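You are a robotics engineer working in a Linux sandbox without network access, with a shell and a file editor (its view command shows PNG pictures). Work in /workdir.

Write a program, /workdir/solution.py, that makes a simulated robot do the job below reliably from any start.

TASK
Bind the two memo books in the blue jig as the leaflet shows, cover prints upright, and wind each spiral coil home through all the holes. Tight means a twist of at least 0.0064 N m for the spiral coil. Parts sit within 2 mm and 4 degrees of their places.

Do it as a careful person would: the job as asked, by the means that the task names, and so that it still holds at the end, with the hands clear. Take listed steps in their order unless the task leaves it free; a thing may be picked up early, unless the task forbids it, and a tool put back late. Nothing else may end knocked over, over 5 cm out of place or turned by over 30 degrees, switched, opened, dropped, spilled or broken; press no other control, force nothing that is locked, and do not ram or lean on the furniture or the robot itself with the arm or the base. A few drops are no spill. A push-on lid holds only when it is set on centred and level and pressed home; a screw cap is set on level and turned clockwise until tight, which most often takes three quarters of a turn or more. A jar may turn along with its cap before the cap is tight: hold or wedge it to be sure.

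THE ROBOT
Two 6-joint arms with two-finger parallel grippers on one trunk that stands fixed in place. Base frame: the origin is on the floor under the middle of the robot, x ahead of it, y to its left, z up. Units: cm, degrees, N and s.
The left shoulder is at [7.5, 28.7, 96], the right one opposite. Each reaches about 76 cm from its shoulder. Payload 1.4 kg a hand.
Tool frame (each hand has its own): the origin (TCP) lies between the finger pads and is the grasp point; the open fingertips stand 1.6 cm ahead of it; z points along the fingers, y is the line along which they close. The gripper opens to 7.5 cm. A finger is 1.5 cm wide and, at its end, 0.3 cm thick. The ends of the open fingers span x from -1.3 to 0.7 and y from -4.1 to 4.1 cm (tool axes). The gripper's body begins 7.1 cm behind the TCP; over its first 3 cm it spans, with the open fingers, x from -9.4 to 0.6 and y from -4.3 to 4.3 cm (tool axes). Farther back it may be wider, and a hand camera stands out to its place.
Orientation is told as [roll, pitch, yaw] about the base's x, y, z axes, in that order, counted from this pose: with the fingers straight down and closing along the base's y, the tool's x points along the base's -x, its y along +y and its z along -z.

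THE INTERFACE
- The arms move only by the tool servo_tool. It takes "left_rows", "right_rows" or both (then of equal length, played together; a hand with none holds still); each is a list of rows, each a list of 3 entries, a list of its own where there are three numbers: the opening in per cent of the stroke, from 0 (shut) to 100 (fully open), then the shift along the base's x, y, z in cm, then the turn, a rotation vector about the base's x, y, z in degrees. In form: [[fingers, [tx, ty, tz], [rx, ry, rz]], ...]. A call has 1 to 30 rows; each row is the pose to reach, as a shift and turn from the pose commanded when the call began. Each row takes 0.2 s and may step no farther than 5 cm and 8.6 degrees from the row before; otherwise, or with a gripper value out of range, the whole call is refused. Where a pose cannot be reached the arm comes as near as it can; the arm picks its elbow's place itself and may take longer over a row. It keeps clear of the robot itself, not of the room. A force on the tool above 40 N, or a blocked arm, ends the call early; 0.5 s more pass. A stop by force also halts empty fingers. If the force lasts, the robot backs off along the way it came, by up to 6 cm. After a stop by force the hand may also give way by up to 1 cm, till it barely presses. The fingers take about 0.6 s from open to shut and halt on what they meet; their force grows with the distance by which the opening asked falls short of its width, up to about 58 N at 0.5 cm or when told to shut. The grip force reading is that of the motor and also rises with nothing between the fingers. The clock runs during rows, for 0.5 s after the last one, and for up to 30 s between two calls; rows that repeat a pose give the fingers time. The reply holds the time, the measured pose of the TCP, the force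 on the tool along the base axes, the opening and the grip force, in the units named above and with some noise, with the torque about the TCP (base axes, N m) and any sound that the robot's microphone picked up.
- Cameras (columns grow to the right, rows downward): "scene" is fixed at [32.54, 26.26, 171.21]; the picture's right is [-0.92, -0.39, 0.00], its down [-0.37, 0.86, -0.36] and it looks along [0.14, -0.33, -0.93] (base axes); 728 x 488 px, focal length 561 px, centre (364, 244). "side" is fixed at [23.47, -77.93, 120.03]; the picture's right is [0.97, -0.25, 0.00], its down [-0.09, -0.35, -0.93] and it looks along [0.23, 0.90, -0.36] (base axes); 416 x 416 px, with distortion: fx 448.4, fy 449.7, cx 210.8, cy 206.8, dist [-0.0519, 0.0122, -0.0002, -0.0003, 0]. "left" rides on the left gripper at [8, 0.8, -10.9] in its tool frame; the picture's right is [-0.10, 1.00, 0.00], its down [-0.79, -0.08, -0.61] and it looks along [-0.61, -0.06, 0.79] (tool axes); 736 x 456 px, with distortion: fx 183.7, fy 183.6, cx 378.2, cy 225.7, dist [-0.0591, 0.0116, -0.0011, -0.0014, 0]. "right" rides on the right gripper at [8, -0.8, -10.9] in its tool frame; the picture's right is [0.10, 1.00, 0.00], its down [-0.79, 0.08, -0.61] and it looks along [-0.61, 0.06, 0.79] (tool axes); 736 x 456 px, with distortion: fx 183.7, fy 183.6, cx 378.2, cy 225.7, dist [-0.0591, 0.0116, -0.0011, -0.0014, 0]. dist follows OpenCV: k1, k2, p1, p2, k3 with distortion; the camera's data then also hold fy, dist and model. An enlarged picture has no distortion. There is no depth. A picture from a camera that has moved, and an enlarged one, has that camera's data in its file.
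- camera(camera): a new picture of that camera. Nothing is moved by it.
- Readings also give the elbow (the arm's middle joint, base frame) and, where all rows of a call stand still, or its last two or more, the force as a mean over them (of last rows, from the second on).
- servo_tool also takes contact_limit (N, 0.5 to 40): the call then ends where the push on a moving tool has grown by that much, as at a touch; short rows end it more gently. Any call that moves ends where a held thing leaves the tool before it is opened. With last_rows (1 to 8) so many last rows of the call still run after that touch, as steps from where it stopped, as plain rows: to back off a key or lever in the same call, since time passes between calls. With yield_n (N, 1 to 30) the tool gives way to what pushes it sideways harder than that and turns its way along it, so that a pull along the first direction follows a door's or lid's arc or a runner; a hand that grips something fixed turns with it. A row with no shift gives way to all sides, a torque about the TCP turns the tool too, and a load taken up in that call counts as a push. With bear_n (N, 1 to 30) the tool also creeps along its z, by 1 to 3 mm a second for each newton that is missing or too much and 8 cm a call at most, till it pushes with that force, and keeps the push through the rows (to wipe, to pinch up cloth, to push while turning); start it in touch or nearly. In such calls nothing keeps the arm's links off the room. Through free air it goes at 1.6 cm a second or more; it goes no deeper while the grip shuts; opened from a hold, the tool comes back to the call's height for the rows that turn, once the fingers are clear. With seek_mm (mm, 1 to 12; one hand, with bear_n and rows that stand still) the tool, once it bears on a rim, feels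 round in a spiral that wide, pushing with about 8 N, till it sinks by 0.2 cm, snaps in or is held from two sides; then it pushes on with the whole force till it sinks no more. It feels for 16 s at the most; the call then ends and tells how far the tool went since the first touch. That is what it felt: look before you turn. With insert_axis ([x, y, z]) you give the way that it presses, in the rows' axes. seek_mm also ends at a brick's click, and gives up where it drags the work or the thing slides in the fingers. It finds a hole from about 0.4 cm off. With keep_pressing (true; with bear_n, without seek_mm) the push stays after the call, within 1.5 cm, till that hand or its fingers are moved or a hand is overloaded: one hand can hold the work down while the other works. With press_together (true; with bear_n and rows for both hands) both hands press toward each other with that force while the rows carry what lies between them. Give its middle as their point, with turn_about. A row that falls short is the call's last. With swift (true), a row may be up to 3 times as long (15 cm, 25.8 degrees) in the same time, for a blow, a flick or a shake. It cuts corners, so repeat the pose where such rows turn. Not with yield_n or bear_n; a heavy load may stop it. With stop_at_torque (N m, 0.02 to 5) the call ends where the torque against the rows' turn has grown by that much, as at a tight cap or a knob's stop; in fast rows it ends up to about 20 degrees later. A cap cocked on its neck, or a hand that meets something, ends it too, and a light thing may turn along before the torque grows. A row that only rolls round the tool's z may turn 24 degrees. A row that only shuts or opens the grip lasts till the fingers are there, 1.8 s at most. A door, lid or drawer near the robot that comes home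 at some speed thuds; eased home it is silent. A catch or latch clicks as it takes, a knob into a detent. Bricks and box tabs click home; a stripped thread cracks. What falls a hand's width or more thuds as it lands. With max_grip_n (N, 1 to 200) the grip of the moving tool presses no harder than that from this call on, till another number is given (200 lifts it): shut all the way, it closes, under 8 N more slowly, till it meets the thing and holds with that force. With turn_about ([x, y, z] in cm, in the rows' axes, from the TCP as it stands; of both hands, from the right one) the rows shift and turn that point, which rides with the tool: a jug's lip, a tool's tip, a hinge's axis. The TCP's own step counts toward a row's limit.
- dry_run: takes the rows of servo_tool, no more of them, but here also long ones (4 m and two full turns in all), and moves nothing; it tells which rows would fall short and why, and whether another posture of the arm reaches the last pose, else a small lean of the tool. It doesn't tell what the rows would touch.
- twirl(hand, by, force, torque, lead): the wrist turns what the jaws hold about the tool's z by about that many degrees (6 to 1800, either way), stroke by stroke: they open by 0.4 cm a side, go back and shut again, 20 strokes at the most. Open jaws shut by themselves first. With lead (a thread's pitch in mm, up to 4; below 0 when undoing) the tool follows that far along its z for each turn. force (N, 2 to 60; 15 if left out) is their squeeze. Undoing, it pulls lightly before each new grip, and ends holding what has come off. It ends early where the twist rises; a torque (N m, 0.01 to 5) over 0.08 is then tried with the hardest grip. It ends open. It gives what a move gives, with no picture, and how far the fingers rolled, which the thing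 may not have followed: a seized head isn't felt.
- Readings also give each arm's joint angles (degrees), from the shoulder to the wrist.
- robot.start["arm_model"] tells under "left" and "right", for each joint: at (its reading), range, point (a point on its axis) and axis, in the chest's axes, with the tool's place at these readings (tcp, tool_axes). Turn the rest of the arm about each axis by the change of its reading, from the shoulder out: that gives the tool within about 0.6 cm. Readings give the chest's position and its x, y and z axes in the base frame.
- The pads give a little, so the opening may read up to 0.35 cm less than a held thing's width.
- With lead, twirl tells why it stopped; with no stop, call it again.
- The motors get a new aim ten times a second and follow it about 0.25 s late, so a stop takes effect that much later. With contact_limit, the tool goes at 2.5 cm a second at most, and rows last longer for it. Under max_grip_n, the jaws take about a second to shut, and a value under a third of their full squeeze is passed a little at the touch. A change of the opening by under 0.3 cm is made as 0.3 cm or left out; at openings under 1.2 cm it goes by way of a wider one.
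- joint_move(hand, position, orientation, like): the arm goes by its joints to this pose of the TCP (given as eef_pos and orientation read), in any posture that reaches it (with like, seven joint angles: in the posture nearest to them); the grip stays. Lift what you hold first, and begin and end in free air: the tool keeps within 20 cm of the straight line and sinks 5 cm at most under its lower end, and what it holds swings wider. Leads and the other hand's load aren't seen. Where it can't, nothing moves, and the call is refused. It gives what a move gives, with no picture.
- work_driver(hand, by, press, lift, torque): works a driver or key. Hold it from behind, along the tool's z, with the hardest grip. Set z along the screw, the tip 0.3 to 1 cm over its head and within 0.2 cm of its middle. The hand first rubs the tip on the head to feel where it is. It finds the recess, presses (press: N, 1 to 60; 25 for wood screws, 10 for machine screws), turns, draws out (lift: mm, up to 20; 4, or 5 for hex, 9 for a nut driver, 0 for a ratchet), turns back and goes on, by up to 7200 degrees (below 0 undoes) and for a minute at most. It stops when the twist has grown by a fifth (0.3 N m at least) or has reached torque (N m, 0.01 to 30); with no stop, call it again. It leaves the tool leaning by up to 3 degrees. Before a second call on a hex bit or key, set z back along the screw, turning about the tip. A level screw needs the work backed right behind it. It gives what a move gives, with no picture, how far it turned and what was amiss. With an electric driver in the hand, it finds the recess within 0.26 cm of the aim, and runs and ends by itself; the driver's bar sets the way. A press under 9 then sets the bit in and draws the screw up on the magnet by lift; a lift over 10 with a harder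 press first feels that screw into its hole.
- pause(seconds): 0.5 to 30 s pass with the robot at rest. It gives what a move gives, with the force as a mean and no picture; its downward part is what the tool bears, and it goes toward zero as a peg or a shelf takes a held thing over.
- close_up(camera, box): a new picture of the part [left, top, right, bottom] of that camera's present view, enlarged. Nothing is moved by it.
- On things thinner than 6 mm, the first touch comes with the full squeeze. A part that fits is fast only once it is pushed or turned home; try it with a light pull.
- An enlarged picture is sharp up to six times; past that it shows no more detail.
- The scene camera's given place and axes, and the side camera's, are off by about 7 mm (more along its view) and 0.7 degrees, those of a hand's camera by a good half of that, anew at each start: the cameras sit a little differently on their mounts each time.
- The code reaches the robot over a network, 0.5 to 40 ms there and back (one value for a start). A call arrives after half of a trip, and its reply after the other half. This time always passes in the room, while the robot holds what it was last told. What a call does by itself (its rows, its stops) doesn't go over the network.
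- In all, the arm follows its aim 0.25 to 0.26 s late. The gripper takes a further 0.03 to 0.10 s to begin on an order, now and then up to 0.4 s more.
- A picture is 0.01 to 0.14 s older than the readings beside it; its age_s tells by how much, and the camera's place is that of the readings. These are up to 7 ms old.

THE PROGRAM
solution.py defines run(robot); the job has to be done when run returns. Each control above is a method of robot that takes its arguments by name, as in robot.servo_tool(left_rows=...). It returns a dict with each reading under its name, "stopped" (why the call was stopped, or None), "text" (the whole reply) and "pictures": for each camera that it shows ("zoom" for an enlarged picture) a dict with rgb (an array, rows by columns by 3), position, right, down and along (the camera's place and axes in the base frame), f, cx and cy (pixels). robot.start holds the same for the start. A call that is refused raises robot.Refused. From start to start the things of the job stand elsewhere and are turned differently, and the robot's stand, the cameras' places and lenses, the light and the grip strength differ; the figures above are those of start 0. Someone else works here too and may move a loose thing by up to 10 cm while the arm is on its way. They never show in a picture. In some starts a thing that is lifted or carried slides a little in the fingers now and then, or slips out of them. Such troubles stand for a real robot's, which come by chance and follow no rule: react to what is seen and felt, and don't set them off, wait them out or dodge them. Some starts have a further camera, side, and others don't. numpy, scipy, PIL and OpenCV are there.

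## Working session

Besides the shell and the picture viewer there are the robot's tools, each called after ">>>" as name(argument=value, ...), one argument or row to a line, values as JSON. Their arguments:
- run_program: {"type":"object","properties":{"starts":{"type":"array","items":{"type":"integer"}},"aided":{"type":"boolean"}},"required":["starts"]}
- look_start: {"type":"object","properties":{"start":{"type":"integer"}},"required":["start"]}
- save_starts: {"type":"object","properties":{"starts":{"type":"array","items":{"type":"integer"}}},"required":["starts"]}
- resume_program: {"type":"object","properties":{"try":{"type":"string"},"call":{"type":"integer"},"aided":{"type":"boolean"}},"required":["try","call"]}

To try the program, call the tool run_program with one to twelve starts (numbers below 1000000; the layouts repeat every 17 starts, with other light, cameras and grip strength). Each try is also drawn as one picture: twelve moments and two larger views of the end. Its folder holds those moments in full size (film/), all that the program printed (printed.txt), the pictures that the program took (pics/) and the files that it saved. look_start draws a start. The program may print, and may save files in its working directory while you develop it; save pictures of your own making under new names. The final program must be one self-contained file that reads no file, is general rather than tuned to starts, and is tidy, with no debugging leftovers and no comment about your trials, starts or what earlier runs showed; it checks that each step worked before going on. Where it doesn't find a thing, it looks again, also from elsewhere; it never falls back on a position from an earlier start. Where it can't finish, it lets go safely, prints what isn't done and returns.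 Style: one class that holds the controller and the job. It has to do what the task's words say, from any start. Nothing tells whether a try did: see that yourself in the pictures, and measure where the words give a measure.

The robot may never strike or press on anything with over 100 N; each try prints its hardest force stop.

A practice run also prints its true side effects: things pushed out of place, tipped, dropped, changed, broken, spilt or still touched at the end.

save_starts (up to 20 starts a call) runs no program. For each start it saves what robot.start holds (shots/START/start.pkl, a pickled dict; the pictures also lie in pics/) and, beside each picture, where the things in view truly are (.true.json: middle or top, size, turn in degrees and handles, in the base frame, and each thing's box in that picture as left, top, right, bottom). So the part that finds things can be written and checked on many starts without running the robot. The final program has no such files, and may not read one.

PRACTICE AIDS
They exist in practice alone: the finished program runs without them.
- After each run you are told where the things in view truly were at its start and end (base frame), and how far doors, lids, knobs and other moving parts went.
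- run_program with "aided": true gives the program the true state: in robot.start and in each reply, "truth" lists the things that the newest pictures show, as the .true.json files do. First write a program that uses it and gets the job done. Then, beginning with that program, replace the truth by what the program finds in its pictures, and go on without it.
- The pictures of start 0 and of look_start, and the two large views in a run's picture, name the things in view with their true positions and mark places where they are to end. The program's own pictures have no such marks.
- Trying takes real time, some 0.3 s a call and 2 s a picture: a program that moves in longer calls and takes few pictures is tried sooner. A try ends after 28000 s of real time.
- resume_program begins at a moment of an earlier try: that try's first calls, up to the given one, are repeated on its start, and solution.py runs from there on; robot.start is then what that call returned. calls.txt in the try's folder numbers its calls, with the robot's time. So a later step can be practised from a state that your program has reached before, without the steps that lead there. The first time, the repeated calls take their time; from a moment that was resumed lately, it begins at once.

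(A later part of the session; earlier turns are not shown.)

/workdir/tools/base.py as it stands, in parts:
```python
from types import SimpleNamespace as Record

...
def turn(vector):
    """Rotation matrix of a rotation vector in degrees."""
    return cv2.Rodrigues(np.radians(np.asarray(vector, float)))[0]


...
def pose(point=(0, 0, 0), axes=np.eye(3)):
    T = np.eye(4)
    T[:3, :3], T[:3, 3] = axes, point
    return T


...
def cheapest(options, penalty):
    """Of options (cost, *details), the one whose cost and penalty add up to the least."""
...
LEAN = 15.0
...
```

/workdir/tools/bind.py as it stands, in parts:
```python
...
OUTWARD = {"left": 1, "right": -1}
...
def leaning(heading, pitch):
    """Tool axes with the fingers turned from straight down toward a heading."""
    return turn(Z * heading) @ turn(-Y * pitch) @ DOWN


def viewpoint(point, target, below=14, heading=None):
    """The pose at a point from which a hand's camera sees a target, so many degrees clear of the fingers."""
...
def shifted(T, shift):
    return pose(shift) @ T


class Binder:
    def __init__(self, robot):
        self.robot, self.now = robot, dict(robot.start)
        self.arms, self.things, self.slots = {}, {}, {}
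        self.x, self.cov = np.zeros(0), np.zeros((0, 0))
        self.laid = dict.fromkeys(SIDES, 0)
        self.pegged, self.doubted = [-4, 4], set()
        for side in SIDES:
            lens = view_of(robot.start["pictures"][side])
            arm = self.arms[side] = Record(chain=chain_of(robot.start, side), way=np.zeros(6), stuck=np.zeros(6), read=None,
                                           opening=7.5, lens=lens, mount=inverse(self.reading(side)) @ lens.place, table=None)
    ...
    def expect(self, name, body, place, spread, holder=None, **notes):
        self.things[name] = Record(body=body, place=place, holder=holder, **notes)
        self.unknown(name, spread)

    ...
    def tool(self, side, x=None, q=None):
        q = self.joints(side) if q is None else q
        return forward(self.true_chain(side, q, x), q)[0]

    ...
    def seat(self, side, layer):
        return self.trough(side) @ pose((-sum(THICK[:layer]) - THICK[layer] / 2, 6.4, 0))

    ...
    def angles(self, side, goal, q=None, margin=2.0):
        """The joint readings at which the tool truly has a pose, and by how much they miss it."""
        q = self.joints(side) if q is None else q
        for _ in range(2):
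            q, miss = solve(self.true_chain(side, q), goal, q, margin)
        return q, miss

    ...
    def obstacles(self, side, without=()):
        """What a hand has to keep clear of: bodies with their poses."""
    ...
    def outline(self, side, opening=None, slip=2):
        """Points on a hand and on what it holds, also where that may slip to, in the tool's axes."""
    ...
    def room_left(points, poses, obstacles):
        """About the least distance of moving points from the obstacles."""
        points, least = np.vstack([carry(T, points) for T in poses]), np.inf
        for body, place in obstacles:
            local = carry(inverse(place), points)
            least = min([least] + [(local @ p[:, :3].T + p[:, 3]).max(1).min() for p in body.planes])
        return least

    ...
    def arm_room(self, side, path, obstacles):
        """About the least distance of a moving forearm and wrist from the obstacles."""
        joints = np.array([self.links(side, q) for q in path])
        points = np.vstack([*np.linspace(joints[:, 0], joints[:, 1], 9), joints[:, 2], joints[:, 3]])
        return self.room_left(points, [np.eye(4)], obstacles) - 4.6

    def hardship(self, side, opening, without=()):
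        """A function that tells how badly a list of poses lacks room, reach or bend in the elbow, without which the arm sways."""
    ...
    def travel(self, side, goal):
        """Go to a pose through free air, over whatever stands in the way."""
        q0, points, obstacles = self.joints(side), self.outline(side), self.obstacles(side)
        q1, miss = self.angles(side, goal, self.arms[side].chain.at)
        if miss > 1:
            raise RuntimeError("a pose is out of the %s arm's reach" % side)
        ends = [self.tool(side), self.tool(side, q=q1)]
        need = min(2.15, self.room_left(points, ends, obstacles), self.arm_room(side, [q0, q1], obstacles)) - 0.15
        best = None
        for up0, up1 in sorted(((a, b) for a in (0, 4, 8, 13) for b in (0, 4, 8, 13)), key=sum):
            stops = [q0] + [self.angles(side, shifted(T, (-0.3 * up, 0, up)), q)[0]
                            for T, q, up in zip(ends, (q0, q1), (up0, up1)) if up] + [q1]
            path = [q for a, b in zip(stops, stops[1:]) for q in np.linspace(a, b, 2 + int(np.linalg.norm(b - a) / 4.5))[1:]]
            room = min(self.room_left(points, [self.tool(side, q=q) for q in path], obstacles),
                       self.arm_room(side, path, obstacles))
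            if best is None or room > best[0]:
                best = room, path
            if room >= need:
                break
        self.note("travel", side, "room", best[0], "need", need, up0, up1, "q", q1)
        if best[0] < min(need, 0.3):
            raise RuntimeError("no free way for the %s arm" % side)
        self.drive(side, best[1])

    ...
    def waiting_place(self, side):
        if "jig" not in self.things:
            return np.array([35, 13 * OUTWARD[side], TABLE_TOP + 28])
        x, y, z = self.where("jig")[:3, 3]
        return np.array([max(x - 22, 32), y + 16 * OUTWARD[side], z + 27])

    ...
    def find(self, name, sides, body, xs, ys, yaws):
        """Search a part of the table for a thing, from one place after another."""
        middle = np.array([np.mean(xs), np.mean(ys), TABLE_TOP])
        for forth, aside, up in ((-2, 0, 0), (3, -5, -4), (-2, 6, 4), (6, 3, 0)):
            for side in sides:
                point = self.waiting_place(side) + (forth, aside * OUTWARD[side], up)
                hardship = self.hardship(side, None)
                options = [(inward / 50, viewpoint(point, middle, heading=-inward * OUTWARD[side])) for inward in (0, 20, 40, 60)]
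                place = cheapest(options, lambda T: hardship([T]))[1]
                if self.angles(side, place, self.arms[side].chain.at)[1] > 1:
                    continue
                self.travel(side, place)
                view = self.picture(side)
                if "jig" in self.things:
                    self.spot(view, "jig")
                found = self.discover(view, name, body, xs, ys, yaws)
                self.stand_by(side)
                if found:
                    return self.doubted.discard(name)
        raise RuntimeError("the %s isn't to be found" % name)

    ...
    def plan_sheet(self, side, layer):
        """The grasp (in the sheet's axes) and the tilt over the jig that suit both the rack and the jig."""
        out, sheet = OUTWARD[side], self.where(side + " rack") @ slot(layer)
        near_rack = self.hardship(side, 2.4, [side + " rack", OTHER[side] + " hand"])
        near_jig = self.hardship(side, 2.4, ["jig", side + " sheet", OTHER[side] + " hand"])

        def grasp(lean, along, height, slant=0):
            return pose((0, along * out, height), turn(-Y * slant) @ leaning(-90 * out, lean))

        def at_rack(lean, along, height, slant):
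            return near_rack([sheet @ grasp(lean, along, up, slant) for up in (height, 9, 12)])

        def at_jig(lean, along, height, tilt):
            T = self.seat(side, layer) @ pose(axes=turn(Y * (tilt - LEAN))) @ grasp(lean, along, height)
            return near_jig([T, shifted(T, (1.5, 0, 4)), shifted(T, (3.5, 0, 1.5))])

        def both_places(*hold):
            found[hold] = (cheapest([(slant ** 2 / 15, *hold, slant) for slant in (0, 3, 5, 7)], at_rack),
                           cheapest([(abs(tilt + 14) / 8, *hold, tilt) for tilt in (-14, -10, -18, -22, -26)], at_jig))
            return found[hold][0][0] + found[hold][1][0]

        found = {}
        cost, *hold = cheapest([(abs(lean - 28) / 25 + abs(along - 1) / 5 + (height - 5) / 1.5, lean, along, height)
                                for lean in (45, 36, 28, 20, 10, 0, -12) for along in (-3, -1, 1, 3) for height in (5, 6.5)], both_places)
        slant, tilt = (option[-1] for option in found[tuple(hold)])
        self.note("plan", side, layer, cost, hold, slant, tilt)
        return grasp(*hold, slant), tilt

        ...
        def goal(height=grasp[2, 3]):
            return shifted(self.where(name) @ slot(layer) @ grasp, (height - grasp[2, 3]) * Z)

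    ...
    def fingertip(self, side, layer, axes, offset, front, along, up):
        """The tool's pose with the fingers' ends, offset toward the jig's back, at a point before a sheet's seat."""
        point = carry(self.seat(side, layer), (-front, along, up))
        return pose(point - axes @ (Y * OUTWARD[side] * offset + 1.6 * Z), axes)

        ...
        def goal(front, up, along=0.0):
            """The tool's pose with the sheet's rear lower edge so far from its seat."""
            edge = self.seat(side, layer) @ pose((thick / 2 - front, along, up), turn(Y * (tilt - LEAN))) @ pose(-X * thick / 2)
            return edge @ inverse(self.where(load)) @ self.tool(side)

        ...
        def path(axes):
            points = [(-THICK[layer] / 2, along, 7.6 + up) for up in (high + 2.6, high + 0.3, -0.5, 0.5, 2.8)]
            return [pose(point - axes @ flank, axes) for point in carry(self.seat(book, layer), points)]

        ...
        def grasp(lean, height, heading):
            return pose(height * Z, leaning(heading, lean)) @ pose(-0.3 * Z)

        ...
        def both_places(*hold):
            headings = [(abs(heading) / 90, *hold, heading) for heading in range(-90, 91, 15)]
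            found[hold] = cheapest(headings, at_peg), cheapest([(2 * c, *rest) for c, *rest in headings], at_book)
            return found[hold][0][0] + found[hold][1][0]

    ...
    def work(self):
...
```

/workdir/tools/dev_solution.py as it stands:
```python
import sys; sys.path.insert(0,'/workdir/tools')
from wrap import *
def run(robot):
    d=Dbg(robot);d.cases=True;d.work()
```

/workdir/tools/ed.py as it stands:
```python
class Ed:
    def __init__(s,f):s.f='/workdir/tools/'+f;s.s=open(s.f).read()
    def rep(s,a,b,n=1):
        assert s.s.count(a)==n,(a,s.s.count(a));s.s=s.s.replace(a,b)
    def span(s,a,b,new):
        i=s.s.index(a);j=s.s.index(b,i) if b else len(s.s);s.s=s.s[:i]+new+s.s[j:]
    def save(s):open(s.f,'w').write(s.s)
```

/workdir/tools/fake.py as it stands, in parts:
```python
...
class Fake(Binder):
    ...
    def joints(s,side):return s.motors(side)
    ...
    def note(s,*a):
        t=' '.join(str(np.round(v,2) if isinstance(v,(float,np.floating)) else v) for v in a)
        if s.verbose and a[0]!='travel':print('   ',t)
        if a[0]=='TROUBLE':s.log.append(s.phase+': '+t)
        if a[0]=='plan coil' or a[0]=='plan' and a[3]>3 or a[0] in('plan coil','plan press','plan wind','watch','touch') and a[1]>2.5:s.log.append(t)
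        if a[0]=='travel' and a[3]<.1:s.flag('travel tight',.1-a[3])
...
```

```bash
cd /workdir/tools; export OMP_NUM_THREADS=1 OPENBLAS_NUM_THREADS=1; sed -i "s/if s.verbose and a\[0\]!='travel':/if s.verbose and (a[0]!='travel' or a[3]<a[5]):/" fake.py; (python3 fake.py 1008 | tail -22 | cut -c1-170) & (python3 fake.py 1015 | tail -22 | cut -c1-170 > /tmp/b.txt); wait; cat /tmp/b.txt; python3 fake.py 1013 | cut -c1-170
```

```text
    down [  0.18  -0.     0.16  -0.   -29.     0.  ] floor 0.31 along 0.05
    plan press 0.0 [14, 28, 0]
    error right 2 [0. 0. 0.]
    plan left 3 1.74 [-12, 1, 5] 0 -14
    travel left room -0.49 need 2.0 13 13 q [  -4.08   10.16  123.47   36.22  104.17 -114.67]
    TROUBLE no free way for the left arm
Setback: no free way for the left arm.
    plan left 3 1.74 [-12, 1, 5] 0 -14
    travel left room -0.49 need 2.0 13 13 q [  -4.08   10.16  123.47   36.22  104.17 -114.67]
    TROUBLE no free way for the left arm
Setback: no free way for the left arm.
    plan left 3 1.74 [-12, 1, 5] 0 -14
    travel left room -0.49 need 2.0 13 13 q [  -4.08   10.16  123.47   36.22  104.17 -114.67]
    TROUBLE no free way for the left arm
Setback: no free way for the left arm.
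    plan left 3 1.74 [-12, 1, 5] 0 -14
    travel left room -0.49 need 2.0 13 13 q [  -4.08   10.16  123.47   36.22  104.17 -114.67]
    TROUBLE no free way for the left arm
Stopped: no free way for the left arm. Not done: laying the cover of the left book; laying the cover of the right book; binding the left book; binding the right book.
1008 [(57, 10, 0), (41, 37, -17), (43, -9, -11), (43, 11, -35)]  19s
     laying the cover of the left book: TROUBLE no free way for the left arm
     left book travel/fetch_sheet/lay travel tight 0.59
    down [  0.18   0.     0.23  -0.   -33.    -0.  ] floor 0.39 along 0.05
    plan press 0.0 [14, 28, 0]
    error right 2 [0. 0. 0.]
    plan left 3 1.2 [10, 3, 5] 0 -14
    travel left room 0.06 need 2.0 13 13 q [   0.05   13.73  115.93   51.86   81.15 -114.15]
    TROUBLE no free way for the left arm
Setback: no free way for the left arm.
    plan left 3 1.2 [10, 3, 5] 0 -14
    travel left room 0.06 need 2.0 13 13 q [   0.05   13.73  115.93   51.86   81.15 -114.15]
    TROUBLE no free way for the left arm
Setback: no free way for the left arm.
    plan left 3 1.2 [10, 3, 5] 0 -14
    travel left room 0.06 need 2.0 13 13 q [   0.05   13.73  115.93   51.86   81.15 -114.15]
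    TROUBLE no free way for the left arm
Setback: no free way for the left arm.
    plan left 3 1.2 [10, 3, 5] 0 -14
    travel left room 0.06 need 2.0 13 13 q [   0.05   13.73  115.93   51.86   81.15 -114.15]
    TROUBLE no free way for the left arm
Stopped: no free way for the left arm. Not done: laying the cover of the left book; laying the cover of the right book; binding the left book; binding the right book.
1015 [(57, 4, 0), (40, 28, -22), (43, -22, 35), (46, 7, -14)]  15s
     laying the cover of the left book: TROUBLE no free way for the left arm
     left book travel/fetch_sheet/lay travel tight 0.04
    TROUBLE the right rack isn't to be found
Setback: the right rack isn't to be found.
    TROUBLE the right rack isn't to be found
Setback: the right rack isn't to be found.
    TROUBLE the right rack isn't to be found
Setback: the right rack isn't to be found.
    TROUBLE the right rack isn't to be found
Stopped: the right rack isn't to be found. Not done: finding the jig and the parts; laying the back board of the left book; laying the back board of the right book; layin
1013 [(47, 14, 0), (32, 40, 8), (34, -3, 24), (26, 19, 21)]  4s
     finding the jig and the parts: TROUBLE the right rack isn't to be found
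```

```bash
cd /workdir/tools; export OMP_NUM_THREADS=1 OPENBLAS_NUM_THREADS=1; cat > t_tmp.py <<'E'
import fake,sys
from fake import *
class F(Fake):
    def travel(s,side,goal):
        try:super().travel(side,goal)
        except RuntimeError:
            q0=s.joints(side);q1=s.angles(side,goal,s.arms[side].chain.at)[0];print(q0,q1,s.tool(side)[:3,3],goal[:3,3])
            obs=s.obstacles(side);pts=s.outline(side)
            for q in np.linspace(q0,q1,12):
                print(np.array([s.room_left(pts,[s.tool(side,q=q)],[o]) for o in obs]).round(1),np.array([s.arm_room(side,[q],[o]) for o in obs]).round(1))
            sys.exit()
k=int(sys.argv[1])
f=F(k)
if k==1013:
    f.expect('jig',jig(),pose((47,14.5,74)),[0]*6)
    middle=np.array([34.5,-7.5,74]);side='right'
    for forth, aside, up in ((-2, 0, 0), (3, -5, -4), (-2, 6, 4), (6, 3, 0)):
        point=f.waiting_place(side) + (forth, aside * OUTWARD[side], up)
        for inward in(0,20,40,60):
            T=viewpoint(point, middle, heading=-inward * OUTWARD[side]);print(point,inward,f.angles(side,T,f.arms[side].chain.at),f.hardship(side,None)([T]))
    sys.exit()
f.work()
E
python3 t_tmp.py 1008 > /tmp/a.txt & python3 t_tmp.py 1015 > /tmp/b.txt; wait; cat /tmp/a.txt /tmp/b.txt; python3 t_tmp.py 1013
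```

```text
[  1.07 -14.37 113.58  43.76  70.29 -34.45] [  -4.08   10.16  123.47   36.22  104.17 -114.67] [ 35.   25.5 101. ] [36.45 39.72 86.6 ]
[23.2 17.2 23.6 24.2 24.1 24.1 16.3  9.7 24.9  7.  15.2 14.4] [27.8 27.2 27.2 34.2 28.3 28.3 20.2 16.4 28.7 10.9 24.4 24.4]
[22.2 15.4 23.8 22.4 23.1 23.1 16.5  8.9 25.3  6.8 16.2 13.4] [26.7 25.8 25.8 32.8 27.1 27.1 19.8 15.  29.1 10.9 23.  23. ]
[21.2 13.8 23.8 20.8 22.2 22.2 17.   8.7 25.9  5.1 16.9 14.2] [25.8 24.4 24.8 31.4 25.9 25.9 19.5 13.6 29.5 10.7 21.6 21.6]
[19.7 12.2 22.9 19.2 21.5 21.6 17.3  9.  26.6  3.5 17.3 14.8] [24.9 23.  25.3 30.  24.9 24.9 19.2 12.2 29.9 10.4 20.2 20.2]
[18.2 10.8 23.1 17.8 20.9 21.  17.9 10.  27.4  2.2 17.4 15.3] [24.1 21.5 25.8 28.5 23.9 23.9 19.  11.1 30.3 10.2 18.7 18.7]
[16.9  9.4 23.9 16.4 20.4 20.6 18.4 11.3 28.3  1.  16.1 15.3] [23.4 20.1 26.3 27.1 23.  23.  18.9 11.4 30.7  9.9 17.3 17.3]
[16.3  8.2 24.8 15.6 20.  20.3 19.3 11.7 29.3  0.1 16.  14.2] [22.3 18.7 26.7 25.7 22.2 22.2 18.8 11.7 30.7  9.6 17.5 15.9]
[15.1  7.  25.7 14.8 19.7 20.1 19.6 11.7 30.5 -0.4 16.6 13.6] [20.9 17.2 27.2 24.2 21.4 21.4 18.8 11.9 30.8  9.4 17.8 14.7]
[14.2  5.9 26.6 15.  19.5 20.2 19.9 12.1 31.6 -0.8 17.  12.6] [19.9 15.8 27.  22.8 20.7 20.7 18.8 12.  30.9  9.1 17.3 15. ]
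[14.4  4.7 27.2 15.1 19.4 20.4 20.  11.8 31.4  0.4 17.4 13.3] [19.3 14.4 26.6 21.4 20.1 20.1 18.9 12.  30.9  8.7 17.4 15.4]
[14.6  3.7 27.4 15.1 19.3 20.7 19.8 11.4 30.8  1.4 17.5 13.9] [18.8 13.1 26.8 20.1 19.6 19.9 19.1 11.9 31.   8.3 17.7 14.2]
[14.4  2.7 26.9 15.1 19.1 21.3 19.5 10.8 30.3  2.3 17.7 14.6] [18.3 11.7 26.5 18.7 19.2 20.1 19.2 11.7 31.2  7.9 18.  13.9]
[ 14.4  -14.14 115.44  41.19  74.08 -22.07] [   0.05   13.73  115.93   51.86   81.15 -114.15] [ 35.   20.5 101. ] [36.43 32.38 86.6 ]
[23.2 17.2 29.7 24.2 24.1 24.1 16.3  9.7 25.2  7.  15.4 14.4] [27.8 27.2 32.9 34.2 28.5 28.5 19.8 16.4 29.   8.2 24.4 24.4]
[22.4 15.7 29.5 22.7 23.3 23.3 16.6  9.  25.7  6.7 16.2 13.3] [26.7 26.  32.7 33.  27.2 27.2 19.5 15.2 29.5  8.1 23.2 23.2]
[21.6 14.2 30.  21.2 22.5 22.5 17.2  8.9 26.3  5.  16.9 12.9] [25.8 24.8 32.6 31.8 25.9 25.9 19.3 14.  30.1  7.8 22.  22. ]
[20.2 12.7 30.6 19.7 21.8 21.8 17.3  9.2 27.   3.4 17.5 13.2] [24.8 23.5 32.5 30.5 24.7 24.7 19.1 12.7 30.6  7.5 20.7 20.7]
[18.8 11.4 30.5 18.4 21.3 21.3 17.7 10.8 27.9  1.9 18.2 13.4] [24.  22.3 32.5 29.3 23.6 23.6 19.1 11.5 31.3  7.4 19.5 19.5]
[17.5 10.1 30.6 17.1 20.8 20.9 18.1 11.7 28.9  0.7 17.8 13.8] [23.2 21.  32.6 28.  22.5 22.5 19.1 11.9 31.9  7.2 18.5 18.2]
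[16.7  8.8 30.8 15.8 20.4 20.7 19.  12.3 30.  -0.1 17.1 14. ] [22.5 19.7 32.8 26.7 21.5 21.5 19.2 12.3 32.6  6.8 19.1 16.9]
[15.4  7.6 31.1 14.6 20.1 20.7 19.6 12.7 31.2 -0.7 17.8 14. ] [21.6 18.5 33.1 25.5 20.6 20.7 19.4 12.6 33.2  6.6 19.7 15.7]
[14.4  6.4 31.7 13.4 19.8 20.8 20.5 13.1 32.4  0.6 18.1 13.7] [20.8 17.2 33.4 24.2 19.8 21.4 19.7 12.8 33.9  6.3 20.4 14.4]
[14.4  5.2 32.3 12.6 19.3 21.  20.9 12.6 32.7  1.8 18.5 12.7] [19.5 16.  33.8 23.  19.  21.7 20.  13.  34.6  6.1 21.  13.9]
[14.5  3.9 33.1 12.7 18.7 21.4 21.7 12.  33.   2.9 19.  12.3] [18.1 14.7 34.3 21.7 18.4 22.2 20.4 13.1 35.4  5.5 21.7 14.3]
[14.1  2.7 34.1 12.8 18.3 22.  22.3 11.3 33.4  2.9 19.6 13.4] [16.9 13.5 34.8 20.5 17.8 23.  20.9 13.1 36.1  4.7 22.4 15. ]
[ 30.   -1.5 101. ] 0 (array([44.4 , 25.73, 65.37, 86.  , 91.76, 47.56]), np.float64(1.215104296388362)) 6.863889204356325
[ 30.   -1.5 101. ] 20 (array([46.19, 27.17, 63.04, 86.  , 91.88, 29.3 ]), np.float64(1.4301075825657408)) 7.9272632406685295
[ 30.   -1.5 101. ] 40 (array([48.3 , 27.91, 61.81, 86.  , 92.1 , 11.27]), np.float64(1.5498038204516678)) 8.51901424988535
[ 30.   -1.5 101. ] 60 (array([50.53, 27.91, 61.81, 86.  , 92.36, -6.69]), np.float64(1.5495313186511237)) 8.517677437336111
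[35.   3.5 97. ] 0 (array([44.41, 43.15, 46.71, 86.  , 91.78, 47.79]), np.float64(1.521125309558008)) 8.153279223679005
[35.   3.5 97. ] 20 (array([45.93, 44.55, 44.04, 86.  , 91.88, 29.23]), np.float64(1.8314522860885032)) 9.683976280083613
[35.   3.5 97. ] 40 (array([47.75, 45.26, 42.64, 86.  , 92.11, 10.78]), np.float64(1.9986072833084345)) 10.536658957225093
[35.   3.5 97. ] 60 (array([49.67, 45.23, 42.7 , 86.  , 92.37, -7.63]), np.float64(1.9911619133457121)) 10.497999249917072
[ 30.   -7.5 105. ] 0 (array([37.45, 13.15, 73.34, 86.  , 91.31, 40.76]), np.float64(2.356858366042239)) 12.693216636135237
[ 30.   -7.5 105. ] 20 (array([39.71, 14.4 , 71.48, 86.  , 91.67, 22.87]), np.float64(2.5000052560573622)) 13.403039711959092
[ 30.   -7.5 105. ] 40 (array([42.25, 14.9 , 70.7 , 86.  , 92.15,  5.17]), np.float64(2.562642076095577)) 13.713522256222673
[ 30.   -7.5 105. ] 60 (array([ 44.83,  14.64,  71.11,  86.  ,  92.64, -12.51]), np.float64(2.5300944572308457)) 13.552209492162323
[ 38.   -4.5 101. ] 0 (array([34.26, 32.98, 54.29, 86.  , 91.62, 37.68]), np.float64(2.1599893431559973)) 11.454712285087346
[ 38.   -4.5 101. ] 20 (array([36.14, 34.01, 52.4 , 86.  , 91.89, 19.33]), np.float64(2.3645164679252844)) 12.463524329277401
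[ 38.   -4.5 101. ] 40 (array([38.22, 34.33, 51.81, 86.  , 92.25,  1.07]), np.float64(2.4301308935996877)) 12.787069692562065
[ 38.   -4.5 101. ] 60 (array([ 40.29,  33.91,  52.59,  86.  ,  92.61, -17.2 ]), np.float64(2.3437865479870887)) 12.361324954826276
```

```bash
cd /workdir/tools; export OMP_NUM_THREADS=1 OPENBLAS_NUM_THREADS=1; python3 - <<'E'
from ed import Ed
e=Ed('bind.py')
e.span('''        best = None
        for up0, up1 in sorted(''','''            path = [q for a, b in zip(stops''','''        detours = [(-0.3 * up, 0, up) for up in (0, 4, 8, 13)] + [(3, -inward * OUTWARD[side], 8) for inward in (5, 10)]
        best = None
        for pair in sorted(((a, b) for a in detours for b in detours), key=lambda pair: np.abs(pair).sum()):
            stops = [q0] + [self.angles(side, shifted(T, shift), q)[0]
                            for T, q, shift in zip(ends, (q0, q1), pair) if any(shift)] + [q1]
''')
e.rep('''"need", need, up0, up1, "q", q1)''','''"need", need, np.round(pair).astype(int).tolist() if np.any(pair) else "", "q", q1)''')
e.rep('''                options = [(inward / 50, viewpoint(point, middle, heading=-inward * OUTWARD[side])) for inward in (0, 20, 40, 60)]
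''','''                options = [(inward / 50 + below / 20, viewpoint(point, middle, below, -inward * OUTWARD[side]))
                           for inward in (0, 20, 40, 60) for below in (14, 24, 34)]
''')
e.save()
E
time python3 fake.py 1008 1013 1015-1044 > /tmp/f2.txt; cat > sumf.py <<'E'
o=''
for l in open('/tmp/f2.txt'):
    l=l.rstrip()
    if not l.startswith(' '):o+='\n'+l.split(' ')[0]+('' if 'Both' in l else l)
    elif 'plan coil' in l:o+=' |'+l.replace('plan coil','').replace('  ','')
    else:o+='\n'+l[:120]
print(o)
E
python3 sumf.py
```

```text
1008 |0.17 ['left', 40, 3.2] -15 0 |0.9 ['left', 50, 3.2] 0 0
1013 |1.0 ['left', 40, 3.2] -90 0 |1.33 ['left', 40, 3.2] -75 0
1015 |0.0 ['left', 40, 3.2] 0 0 |1.18 ['right', 60, 3.2] 30 0
1016 |0.5 ['left', 40, 3.2] -45 0 |1.0 ['left', 40, 3.2] -45 0
1017 |0.17 ['left', 40, 3.2] -15 0 |0.83 ['right', 40, 3.2] 45 15
1018 |0.4 ['left', 50, 3.2] 0 0 |1.49 ['left', 60, 3.2] 0 0
1019 |0.33 ['left', 40, 3.2] -30 0 |0.5 ['left', 40, 3.2] 0 0
1020 |0.33 ['left', 40, 3.2] -30 0 |1.08 ['right', 50, 3.2] 60 0
1021 |0.67 ['left', 40, 3.2] -60 0 |0.51 ['right', 40, 3.2] 45 0
1022 |0.0 ['left', 40, 3.2] 0 0 |0.33 ['right', 40, 3.2] 0 15
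1023
     plan left 0 3.5 [20, -1, 5] 0 -22
     plan left 2 10.43 [28, -3, 6.5] 0 -22
     plan left 3 8.88 [10, -3, 6.5] 0 -26 |0.74 ['left', 50, 3.2] 0 -15 |1.49 ['right', 60, 3.2] 0 15
     left book set_sheet/lay elbow under 35 by 15.00
     left book travel/fetch_sheet/lay travel tight 0.84
     left book fetch_sheet/lay tight by 1.44
1024 |0.24 ['left', 40, 3.2] 0 0 |0.73 ['right', 50, 3.2] 0 15
10251025 [(47, 14, 0), (37, 42, -30), (32, -8, -18), (34, 22, 4)] Setback: a pose is out of the left arm's reach.
Setback:Setback: a pose is out 13s
     plan left 0 10.79 [-12, -1, 5] 0 -14
     laying the back board of the left book: TROUBLE a pose is out of the left arm's reach
1026 |0.33 ['left', 40, 3.2] -30 0 |1.0 ['left', 40, 3.2] -45 0
1027 |0.67 ['left', 40, 3.2] -60 0 |0.67 ['right', 40, 3.2] 30 15
1028
     plan left 1 3.57 [-12, -3, 5] 0 -14
     plan left 2 5.5 [-12, -3, 5] 0 -14
     plan left 3 8.22 [-12, -3, 6.5] 0 -14 |0.0 ['left', 40, 3.2] 0 0 |0.68 ['left', 40, 3.2] 0 0
     left book fetch_sheet/lay miss 0.81
1029
     plan left 3 3.0 [-12, -1, 5] 0 -22 |0.0 ['left', 40, 3.2] 0 0 |1.23 ['left', 50, 3.2] 0 -15
1030 |0.0 ['left', 40, 3.2] 0 0 |0.9 ['left', 50, 3.2] 0 0
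1031
     plan left 1 3.02 [10, -3, 5] 0 -26
     plan left 2 3.02 [10, -3, 5] 0 -26 |0.57 ['left', 50, 3.2] -15 0 |1.88 ['left', 60, 3.2] 0 -15
     left book set_sheet/lay elbow under 35 by 5.25
1032 |0.5 ['left', 40, 3.2] 45 0 |0.17 ['right', 40, 3.2] -15 0
1033 |0.0 ['left', 40, 3.2] 0 0 |0.49 ['right', 50, 3.2] 0 0
10341034 [(52, 10, 0), (43, 37, -33), (41, -13, 15), (41, 8, -8)] Setback: a pose is out of the left arm's reach.
Setback:Setback: a pose is out 23s
     plan left 0 3.25 [-12, -3, 5] 0 -14
     plan left 1 6.63 [-12, -3, 5] 0 -14
     plan left 2 9.99 [-12, -3, 6.5] 0 -14
     laying the ruled block of the left book: TROUBLE a pose is out of the left arm's reach
     left book fetch_sheet/lay miss 0.53
1035 |0.17 ['left', 40, 3.2] -15 0 |0.83 ['right', 40, 3.2] -45 15
1036
     plan right 0 3.93 [20, 1, 5] 5 -22 |0.0 ['left', 40, 3.2] 0 0 |0.9 ['left', 50, 3.2] 0 0
1037 |0.06 ['left', 40, 3.2] 0 0 |0.73 ['right', 50, 3.2] 0 15
1038 |0.33 ['left', 40, 3.2] -30 0 |0.33 ['right', 40, 3.2] 30 0
1039 |0.0 ['left', 40, 3.2] 0 0 |1.23 ['left', 50, 3.2] 0 -15
1040 |0.0 ['left', 40, 3.2] 0 0 |0.47 ['right', 50, 3.2] 0 0
1041 |0.33 ['left', 40, 3.2] -30 0 |0.83 ['right', 40, 3.2] -45 15
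1042
     plan left 3 5.21 [10, 3, 5] 0 -14 |0.67 ['left', 40, 3.2] -60 0 |0.72 ['right', 40, 3.2] 60 0
     left book fetch_sheet/lay tight by 0.26
10431043 [(52, 10, 0), (33, 37, -34), (36, -15, 34), (34, 13, -29)] Setback: a pose is out of the left arm's reach.
Setback:Setback: a pose is out 20s
     plan left 0 3.39 [-12, -3, 5] 0 -14
     plan left 1 7.33 [-12, -3, 5] 0 -14
     plan left 2 11.13 [-12, -3, 5] 0 -14
     laying the ruled block of the left book: TROUBLE a pose is out of the left arm's reach
     left book fetch_sheet/lay miss 0.71
1044
     plan left 0 5.46 [36, -3, 6.5] 5 -18
     plan left 1 3.3 [36, -3, 6.5] 0 -18 |0.69 ['left', 50, 3.2] 0 0 |1.24 ['right', 60, 3.2] 0 15
     left book set_sheet/lay elbow under 35 by 8.13
real	5m25.719s
user	10m16.602s
sys	0m1.071s
```

```bash
cd /workdir/tools; export OMP_NUM_THREADS=1 OPENBLAS_NUM_THREADS=1; python3 - <<'E'
from ed import Ed
e=Ed('bind.py')
e.span('''        def grasp(lean, along, height, slant=0):''','''        def both_places(*hold):
            found[hold] = (cheapest([(slant''','''        def grasp(facing, lean, along, height, slant=0):
            return pose((0, along * out, height), turn(-Y * slant) @ leaning(-90 * out * facing, lean))

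        def at_rack(facing, lean, along, height, slant):
            return near_rack([sheet @ grasp(facing, lean, along, up, slant) for up in (height, 9, 12)])

        def at_jig(facing, lean, along, height, tilt):
            T = self.seat(side, layer) @ pose(axes=turn(Y * (tilt - LEAN))) @ grasp(facing, lean, along, height)
            return near_jig([T, shifted(T, (1.5, 0, 4)), shifted(T, (3.5, 0, 1.5))])

''')
e.rep('''        cost, *hold = cheapest([(abs(lean - 28) / 25 + abs(along - 1) / 5 + (height - 5) / 1.5, lean, along, height)
                                for lean in (45, 36, 28, 20, 10, 0, -12) for along in (-3, -1, 1, 3) for height in (5, 6.5)], both_places)
''','''        holds = product((1, -1), (45, 36, 28, 20, 10, 0, -12), (-3, -1, 1, 3), (5, 6.5))
        cost, *hold = cheapest([(self.flip * (1 - facing) + abs(lean - 28) / 25 + abs(along - 1) / 5 + (height - 5) / 1.5, facing, lean, along, height)
                                for facing, lean, along, height in holds], both_places)
''')
e.rep('''class Binder:
''','''class Binder:
    flip = 2
''')
e.rep('''axes @ (Y * OUTWARD[side] * offset + 1.6 * Z)''','''axes @ (Y * np.sign(axes[0, 1]) * offset + 1.6 * Z)''')
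e.save()
e=Ed('base.py')
e.rep('from types import','from itertools import product\nfrom types import')
e.save()
E
time python3 fake.py 1023 1025 1028 1034 1043 1004 4 8 > /tmp/f2.txt; python3 sumf.py
```

```text
1023
     plan left 0 3.5 [1, 20, -1, 5] 0 -22
     plan left 2 7.52 [-1, 0, -1, 5] 0 -22
     plan left 3 7.5 [-1, 0, -1, 5] 0 -22 |0.74 ['left', 50, 3.2] 0 -15 |1.49 ['right', 60, 3.2] 0 15
     left book set_sheet/lay elbow under 35 by 10.40
1025
     plan left 0 4.4 [-1, 28, 3, 5] 0 -14
     plan left 1 4.0 [-1, 28, 1, 5] 0 -14
     plan left 2 4.0 [-1, 28, 1, 5] 0 -14
     plan left 3 4.0 [-1, 28, 1, 5] 0 -14 |0.5 ['left', 40, 3.2] -45 0 |1.0 ['left', 40, 3.2] 45 0
1028
     plan left 1 3.57 [1, -12, -3, 5] 0 -14
     plan left 2 4.0 [-1, 28, 1, 5] 0 -14
     plan left 3 4.0 [-1, 28, 1, 5] 0 -14 |0.0 ['left', 40, 3.2] 0 0 |0.68 ['left', 40, 3.2] 0 0
1034
     plan left 0 3.25 [1, -12, -3, 5] 0 -14
     plan left 1 4.3 [-1, 28, 1, 5] 0 -14
     plan left 2 4.22 [-1, 28, 1, 5] 0 -14
     plan left 3 4.14 [-1, 28, 1, 5] 0 -14 |0.0 ['left', 40, 3.2] 0 0 |0.5 ['left', 40, 3.2] 0 0
1043
     plan left 0 3.39 [1, -12, -3, 5] 0 -14
     plan left 1 4.0 [-1, 28, 1, 5] 0 -14
     plan left 2 5.12 [-1, 20, -3, 5] 0 -14
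     plan left 3 10.82 [-1, 20, -3, 5] 0 -14 |0.33 ['left', 40, 3.2] -30 0 |1.0 ['left', 40, 3.2] -45 0
     left book travel/fetch_sheet/lay travel tight 0.16
     left book fetch_sheet/lay tight by 0.80
1004
     plan left 3 6.2 [1, 0, 3, 5] 0 -14 |0.67 ['left', 40, 3.2] -60 0 |0.5 ['right', 40, 3.2] 45 0
     left book fetch_sheet/lay tight by 0.46
4
     plan right 0 6.38 [1, 28, 1, 6.5] 5 -26 |0.4 ['left', 50, 3.2] 0 0 |1.8 ['left', 60, 3.2] -45 0
     right book travel/fetch_sheet/lay elbow under 35 by 0.17
     right book fetch_sheet/lay elbow under 35 by 0.17
8
     plan left 0 5.12 [1, 10, 1, 5] 7 -10 |0.0 ['left', 40, 3.2] 0 0 |0.9 ['left', 50, 3.2] 0 0
     left book press_sheet/lay tight by 0.40
real	1m49.917s
user	3m30.308s
sys	0m0.325s
```

```bash
cd /workdir; cat > solution.py <<'E'
import sys; sys.path.insert(0,'/workdir/tools')
from wrap import *
def run(robot):
    d=Dbg(robot);d.cases=True;d.flip=-1.5;d.bind=lambda book:None;d.work()
E
```

```text
(no output)
```

>>> run_program(
  starts=[3,10,14],
)

```text
start 3: the program ran to its end; ended at 574 s after 305 calls; force stops 0; side effects: none; picture: runs/093_start3/film.png
truly, at the start (base frame, cm): back board middle [43.8, 23.6, 78.4], turned -103.0 degrees; squared block middle [40.3, 24.5, 78.4], turned -103.0 degrees; ruled block middle [36.8, 25.3, 78.4], turned -103.0 degrees; front cover middle [33.3, 26.1, 78.4], turned -103.0 degrees; back board middle [45.8, -8.8, 78.4], turned -63.0 degrees; squared block middle [42.6, -10.5, 78.4], turned -63.0 degrees; ruled block middle [39.4, -12.1, 78.4], turned -63.0 degrees; front cover middle [36.2, -13.8, 78.4], turned -63.0 degrees; spiral coil middle [36.0, 10.2, 80.1], turned -119.0 degrees; spiral coil middle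 [32.2, 3.2, 80.1], turned -119.0 degrees; sheet rack middle [38.5, 24.8, 75.3], turned -103.0 degrees; peg board middle [34.1, 6.7, 76.1], turned -119.0 degrees; type galley middle [41.5, -65.5, 74.4], turned -90.0 degrees; sheet rack middle [41.0, -11.3, 75.3], turned -63.0 degrees; leaflet middle [70.2, 13.4, 87.3], turned -89.0 degrees
truly, at the end (base frame, cm): back board middle [52.4, 17.0, 79.3], turned -90.0 degrees; squared block middle [52.1, 17.0, 79.4], turned -90.0 degrees; ruled block middle [51.7, 17.0, 79.5], turned -90.0 degrees; front cover middle [51.4, 17.0, 79.6], turned -90.0 degrees; back board middle [52.4, 1.6, 79.3], turned -90.0 degrees; squared block middle [52.1, 1.6, 79.4], turned -90.0 degrees; ruled block middle [51.7, 1.6, 79.5], turned -90.0 degrees; front cover middle [51.4, 1.6, 79.6], turned -90.0 degrees; spiral coil middle [36.0, 10.2, 80.1], turned -119.0 degrees; spiral coil middle [32.2, 3.2, 80.1], turned -119.0 degrees; sheet rack middle [38.1, 24.9, 75.3], turned -104.0 degrees; sheet rack middle [40.4, -11.7, 75.3], turned -64.0 degrees; peg board middle [34.1, 6.7, 76.1], turned -119.0 degrees; parts bin middle [12.0, 64.0, 109.3], turned 0.0 degrees; leaflet middle [70.2, 13.4, 87.3], turned -89.0 degrees
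Both books are bound.

start 10: the program ran to its end; ended at 547 s after 291 calls; force stops 0; side effects: none; picture: runs/093_start10/film.png
truly, at the start (base frame, cm): back board middle [42.5, 27.4, 78.4], turned -106.0 degrees; squared block middle [39.1, 28.4, 78.4], turned -106.0 degrees; ruled block middle [35.6, 29.4, 78.4], turned -106.0 degrees; front cover middle [32.1, 30.3, 78.4], turned -106.0 degrees; back board middle [43.2, -5.5, 78.4], turned -87.0 degrees; squared block middle [39.6, -5.6, 78.4], turned -87.0 degrees; ruled block middle [36.0, -5.8, 78.4], turned -87.0 degrees; front cover middle [32.4, -6.0, 78.4], turned -87.0 degrees; spiral coil middle [37.7, 15.0, 80.1], turned -62.0 degrees; spiral coil middle [41.5, 8.0, 80.1], turned -62.0 degrees; sheet rack middle [37.3, 28.9, 75.3], turned -106.0 degrees; peg board middle [39.6, 11.5, 76.1], turned -62.0 degrees; type galley middle [41.5, -65.5, 74.4], turned -90.0 degrees; sheet rack middle [37.8, -5.7, 75.3], turned -87.0 degrees; leaflet middle [70.1, 8.8, 87.3], turned -90.0 degrees
truly, at the end (base frame, cm): back board middle [52.4, 17.0, 79.3], turned -90.0 degrees; squared block middle [52.1, 17.0, 79.4], turned -90.0 degrees; ruled block middle [51.7, 17.0, 79.5], turned -90.0 degrees; front cover middle [51.4, 17.0, 79.6], turned -90.0 degrees; back board middle [52.4, 1.6, 79.3], turned -90.0 degrees; squared block middle [52.1, 1.6, 79.4], turned -90.0 degrees; ruled block middle [51.7, 1.6, 79.5], turned -90.0 degrees; front cover middle [51.4, 1.6, 79.6], turned -90.0 degrees; spiral coil middle [37.7, 15.0, 80.1], turned -62.0 degrees; spiral coil middle [41.5, 8.0, 80.1], turned -62.0 degrees; sheet rack middle [37.3, 28.9, 75.3], turned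 -106.0 degrees; sheet rack middle [37.6, -5.7, 75.3], turned -88.0 degrees; peg board middle [39.6, 11.5, 76.1], turned -62.0 degrees; parts bin middle [12.0, 64.0, 109.3], turned 0.0 degrees
Both books are bound.

start 14: the program ran to its end; ended at 581 s after 303 calls; force stops 0; side effects: none; picture: runs/093_start14/film.png
truly, at the start (base frame, cm): back board middle [45.4, 23.3, 78.4], turned -101.0 degrees; squared block middle [41.9, 23.9, 78.4], turned -101.0 degrees; ruled block middle [38.3, 24.6, 78.4], turned -101.0 degrees; front cover middle [34.8, 25.3, 78.4], turned -101.0 degrees; back board middle [45.1, -12.4, 78.4], turned -93.0 degrees; squared block middle [41.5, -12.2, 78.4], turned -93.0 degrees; ruled block middle [37.9, -12.0, 78.4], turned -93.0 degrees; front cover middle [34.3, -11.8, 78.4], turned -93.0 degrees; spiral coil middle [44.0, 7.1, 80.1], turned -99.0 degrees; spiral coil middle [42.7, -0.8, 80.1], turned -99.0 degrees; sheet rack middle [39.7, -12.2, 75.3], turned -93.0 degrees; sheet rack middle [40.1, 24.3, 75.3], turned -101.0 degrees; peg board middle [43.4, 3.1, 76.1], turned -99.0 degrees; leaflet middle [68.9, 13.0, 87.3], turned -99.0 degrees
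truly, at the end (base frame, cm): back board middle [52.4, 12.0, 79.3], turned -90.0 degrees; squared block middle [52.1, 12.0, 79.4], turned -90.0 degrees; ruled block middle [51.7, 12.0, 79.5], turned -90.0 degrees; front cover middle [51.4, 12.0, 79.6], turned -90.0 degrees; back board middle [52.4, -3.4, 79.3], turned -90.0 degrees; squared block middle [52.1, -3.4, 79.4], turned -90.0 degrees; ruled block middle [51.7, -3.4, 79.5], turned -90.0 degrees; front cover middle [51.4, -3.4, 79.6], turned -90.0 degrees; spiral coil middle [44.0, 7.1, 80.1], turned -99.0 degrees; spiral coil middle [42.7, -0.8, 80.1], turned -99.0 degrees; sheet rack middle [39.4, -12.1, 75.3], turned -94.0 degrees; sheet rack middle [40.1, 24.3, 75.3], turned -101.0 degrees; peg board middle [43.4, 3.1, 76.1], turned -99.0 degrees; leaflet middle [68.9, 13.0, 87.3], turned -99.0 degrees; parts bin middle [12.0, 59.0, 109.3], turned 0.0 degrees
Both books are bound.
```

```bash
cd /workdir; cat tools/lg.sh; for r in runs/093_*; do echo $r; grep "plan left\|plan right\|TROUBLE\|   down\|error\|STOP\|SHORT" $r/log.txt | cut -c1-110; done
```

```text
#!/bin/bash
# lg.sh run : short log
cat /workdir/runs/$1*/log.txt | grep -v -e '   fit.*[0-9] $' -e travel -e resid | cut -c1-${2:-200}
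runs/093_start10
   plan left 0 -2.24 [-1, 20, 3, 5] 0 -14
   down [ -0.08  -0.04   0.18   0.28 -28.52   0.57] floor 0.1 along 0.05
   error left 0 [0.12 0.   0.03]
   plan right 0 0.03 [1, 28, 1, 5] 0 -14
   down [ -0.07  -0.08   0.08   0.92 -28.87   0.76] floor 0.1 along 0.05
   error right 0 [ 0.01 -0.05 -0.03]
   plan left 1 -2.34 [-1, 28, 3, 5] 0 -14
   down [ -0.03  -0.04   0.12   0.47 -28.49   0.67] floor 0.19 along 0.05
   error left 1 [-0.03 -0.04  0.01]
   plan right 1 0.08 [1, 28, 1, 5] 0 -14
   down [ -0.03  -0.01   0.13   0.83 -28.93   0.69] floor 0.19 along 0.05
   error right 1 [ 0.07 -0.02 -0.  ]
   plan left 2 -2.68 [-1, 20, 1, 5] 0 -14
   down [  0.01  -0.03   0.26   0.54 -28.49   0.4 ] floor 0.31 along 0.05
   error left 2 [-0.04 -0.09 -0.03]
   plan right 2 0.05 [1, 28, 1, 5] 0 -14
   down [  0.03   0.02   0.26   0.87 -29.02   0.  ] floor 0.31 along 0.05
   error right 2 [ 0.01 -0.04 -0.03]
   plan left 3 -2.68 [-1, 20, 1, 5] 0 -14
   down [  0.    -0.     0.64   0.95 -28.88   0.48] floor 0.62 along 0.05
   error left 3 [ 0.05 -0.07 -0.03]
   plan right 3 0.08 [1, 28, 1, 5] 0 -14
   down [  0.02   0.05   0.59   0.68 -29.13   0.13] floor 0.62 along 0.05
   error right 3 [ 0.   -0.09 -0.08]
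runs/093_start14
   plan left 0 -2.23 [-1, 10, 1, 5] 0 -14
   down [  0.01   0.01   0.01   1.29 -29.     0.6 ] floor 0.1 along 0.05
   error left 0 [ 0.07 -0.05  0.11]
   plan right 0 -0.72 [-1, 0, 3, 5] 0 -10
   down [  0.01   0.02   0.07   0.49 -24.64   0.14] floor 0.08 along 0.05
   error right 0 [ 0.03 -0.03 -0.02]
   plan left 1 -2.28 [-1, 10, 1, 5] 0 -14
   down [  0.04  -0.06   0.22   0.72 -28.73   0.24] floor 0.19 along 0.05
   error left 1 [ 0.03 -0.08 -0.02]
   plan right 1 -1.4 [-1, -12, 1, 5] 0 -14
   down [ -0.09   0.07   0.18   0.94 -28.81   0.92] floor 0.19 along 0.05
   error right 1 [ 0.   -0.02 -0.03]
   plan left 2 -2.28 [-1, 10, 1, 5] 0 -14
   down [  0.03  -0.02   0.22   0.4  -28.63   0.37] floor 0.31 along 0.05
   error left 2 [-0.05 -0.14 -0.14]
   plan right 2 -1.4 [-1, -12, 1, 5] 0 -14
   down [ -0.05   0.03   0.33   0.7  -28.9    0.09] floor 0.31 along 0.05
   error right 2 [-0.13 -0.04 -0.08]
   plan left 3 -2.28 [-1, 10, 1, 5] 0 -14
   down [  0.06   0.     0.54   0.54 -28.64   0.18] floor 0.62 along 0.05
   error left 3 [ 0.05 -0.08 -0.03]
   plan right 3 -1.4 [-1, -12, 1, 5] 0 -14
   down [  0.01  -0.06   0.61   0.86 -29.03   0.2 ] floor 0.62 along 0.05
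   error right 3 [-0.01 -0.07 -0.07]
runs/093_start3
   plan left 0 -2.67 [-1, 28, 1, 5] 0 -14
   down [  0.03   0.05   0.     1.55 -28.68   0.61] floor 0.1 along 0.05
   error left 0 [0.1  0.04 0.02]
   plan right 0 0.11 [1, 28, 1, 5] 0 -14
   down [ -0.06   0.09   0.08   0.36 -28.79   0.54] floor 0.1 along 0.05
   error right 0 [ 0.02 -0.12 -0.15]
   plan left 1 -2.68 [-1, 20, 1, 5] 0 -14
   down [  0.01   0.01   0.2    0.97 -28.58   0.37] floor 0.19 along 0.05
   error left 1 [-0.   -0.05 -0.03]
   plan right 1 0.06 [1, 28, 1, 5] 0 -14
   down [ -0.04  -0.01   0.11   0.53 -28.89   0.78] floor 0.19 along 0.05
   error right 1 [-0.02 -0.03 -0.04]
   plan left 2 -3.0 [-1, 28, 1, 5] 0 -14
   down [ -0.02   0.01   0.34   1.33 -28.51   0.46] floor 0.31 along 0.05
   error left 2 [-0.02 -0.09 -0.11]
   plan right 2 0.05 [1, 28, 1, 5] 0 -14
   down [  0.02   0.     0.28   0.77 -28.75  -0.07] floor 0.31 along 0.05
   error right 2 [ 0.06 -0.13 -0.12]
   plan left 3 -3.0 [-1, 28, 1, 5] 0 -14
   down [ -0.01  -0.01   0.7    0.58 -28.4    0.51] floor 0.62 along 0.05
   error left 3 [ 0.08 -0.07 -0.01]
   plan right 3 0.05 [1, 28, 1, 5] 0 -14
   down [  0.03  -0.01   0.55   0.5  -29.12   0.09] floor 0.62 along 0.05
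   error right 3 [ 0.   -0.07 -0.07]
```

```bash
cd /workdir/tools; python3 - <<'E'
from ed import Ed
e=Ed('bind.py')
e.rep('''    flip = 2
''','')
e.rep('''        holds = product((1, -1), (45, 36, 28, 20, 10, 0, -12), (-3, -1, 1, 3), (5, 6.5))
        cost, *hold = cheapest([(self.flip * (1 - facing) + abs(lean - 28) / 25 + abs(along - 1) / 5 + (height - 5) / 1.5, facing, lean, along, height)
                                for facing, lean, along, height in holds], both_places)
''','''        holds = product((1, -1), (45, 36, 28, 20, 10, 0, -12), (-3, -1, 1, 3), (5, 6.5))
        cost, *hold = cheapest([(2.5 * (facing < 0) + abs(lean - 28) / 25 + abs(along - 1) / 5 + (height - 5) / 1.5,
                                 facing, lean, along, height) for facing, lean, along, height in holds], both_places)
''')
e.save()
E
cd /workdir; cp tools/dev_solution.py solution.py
```

```text
(no output)
```

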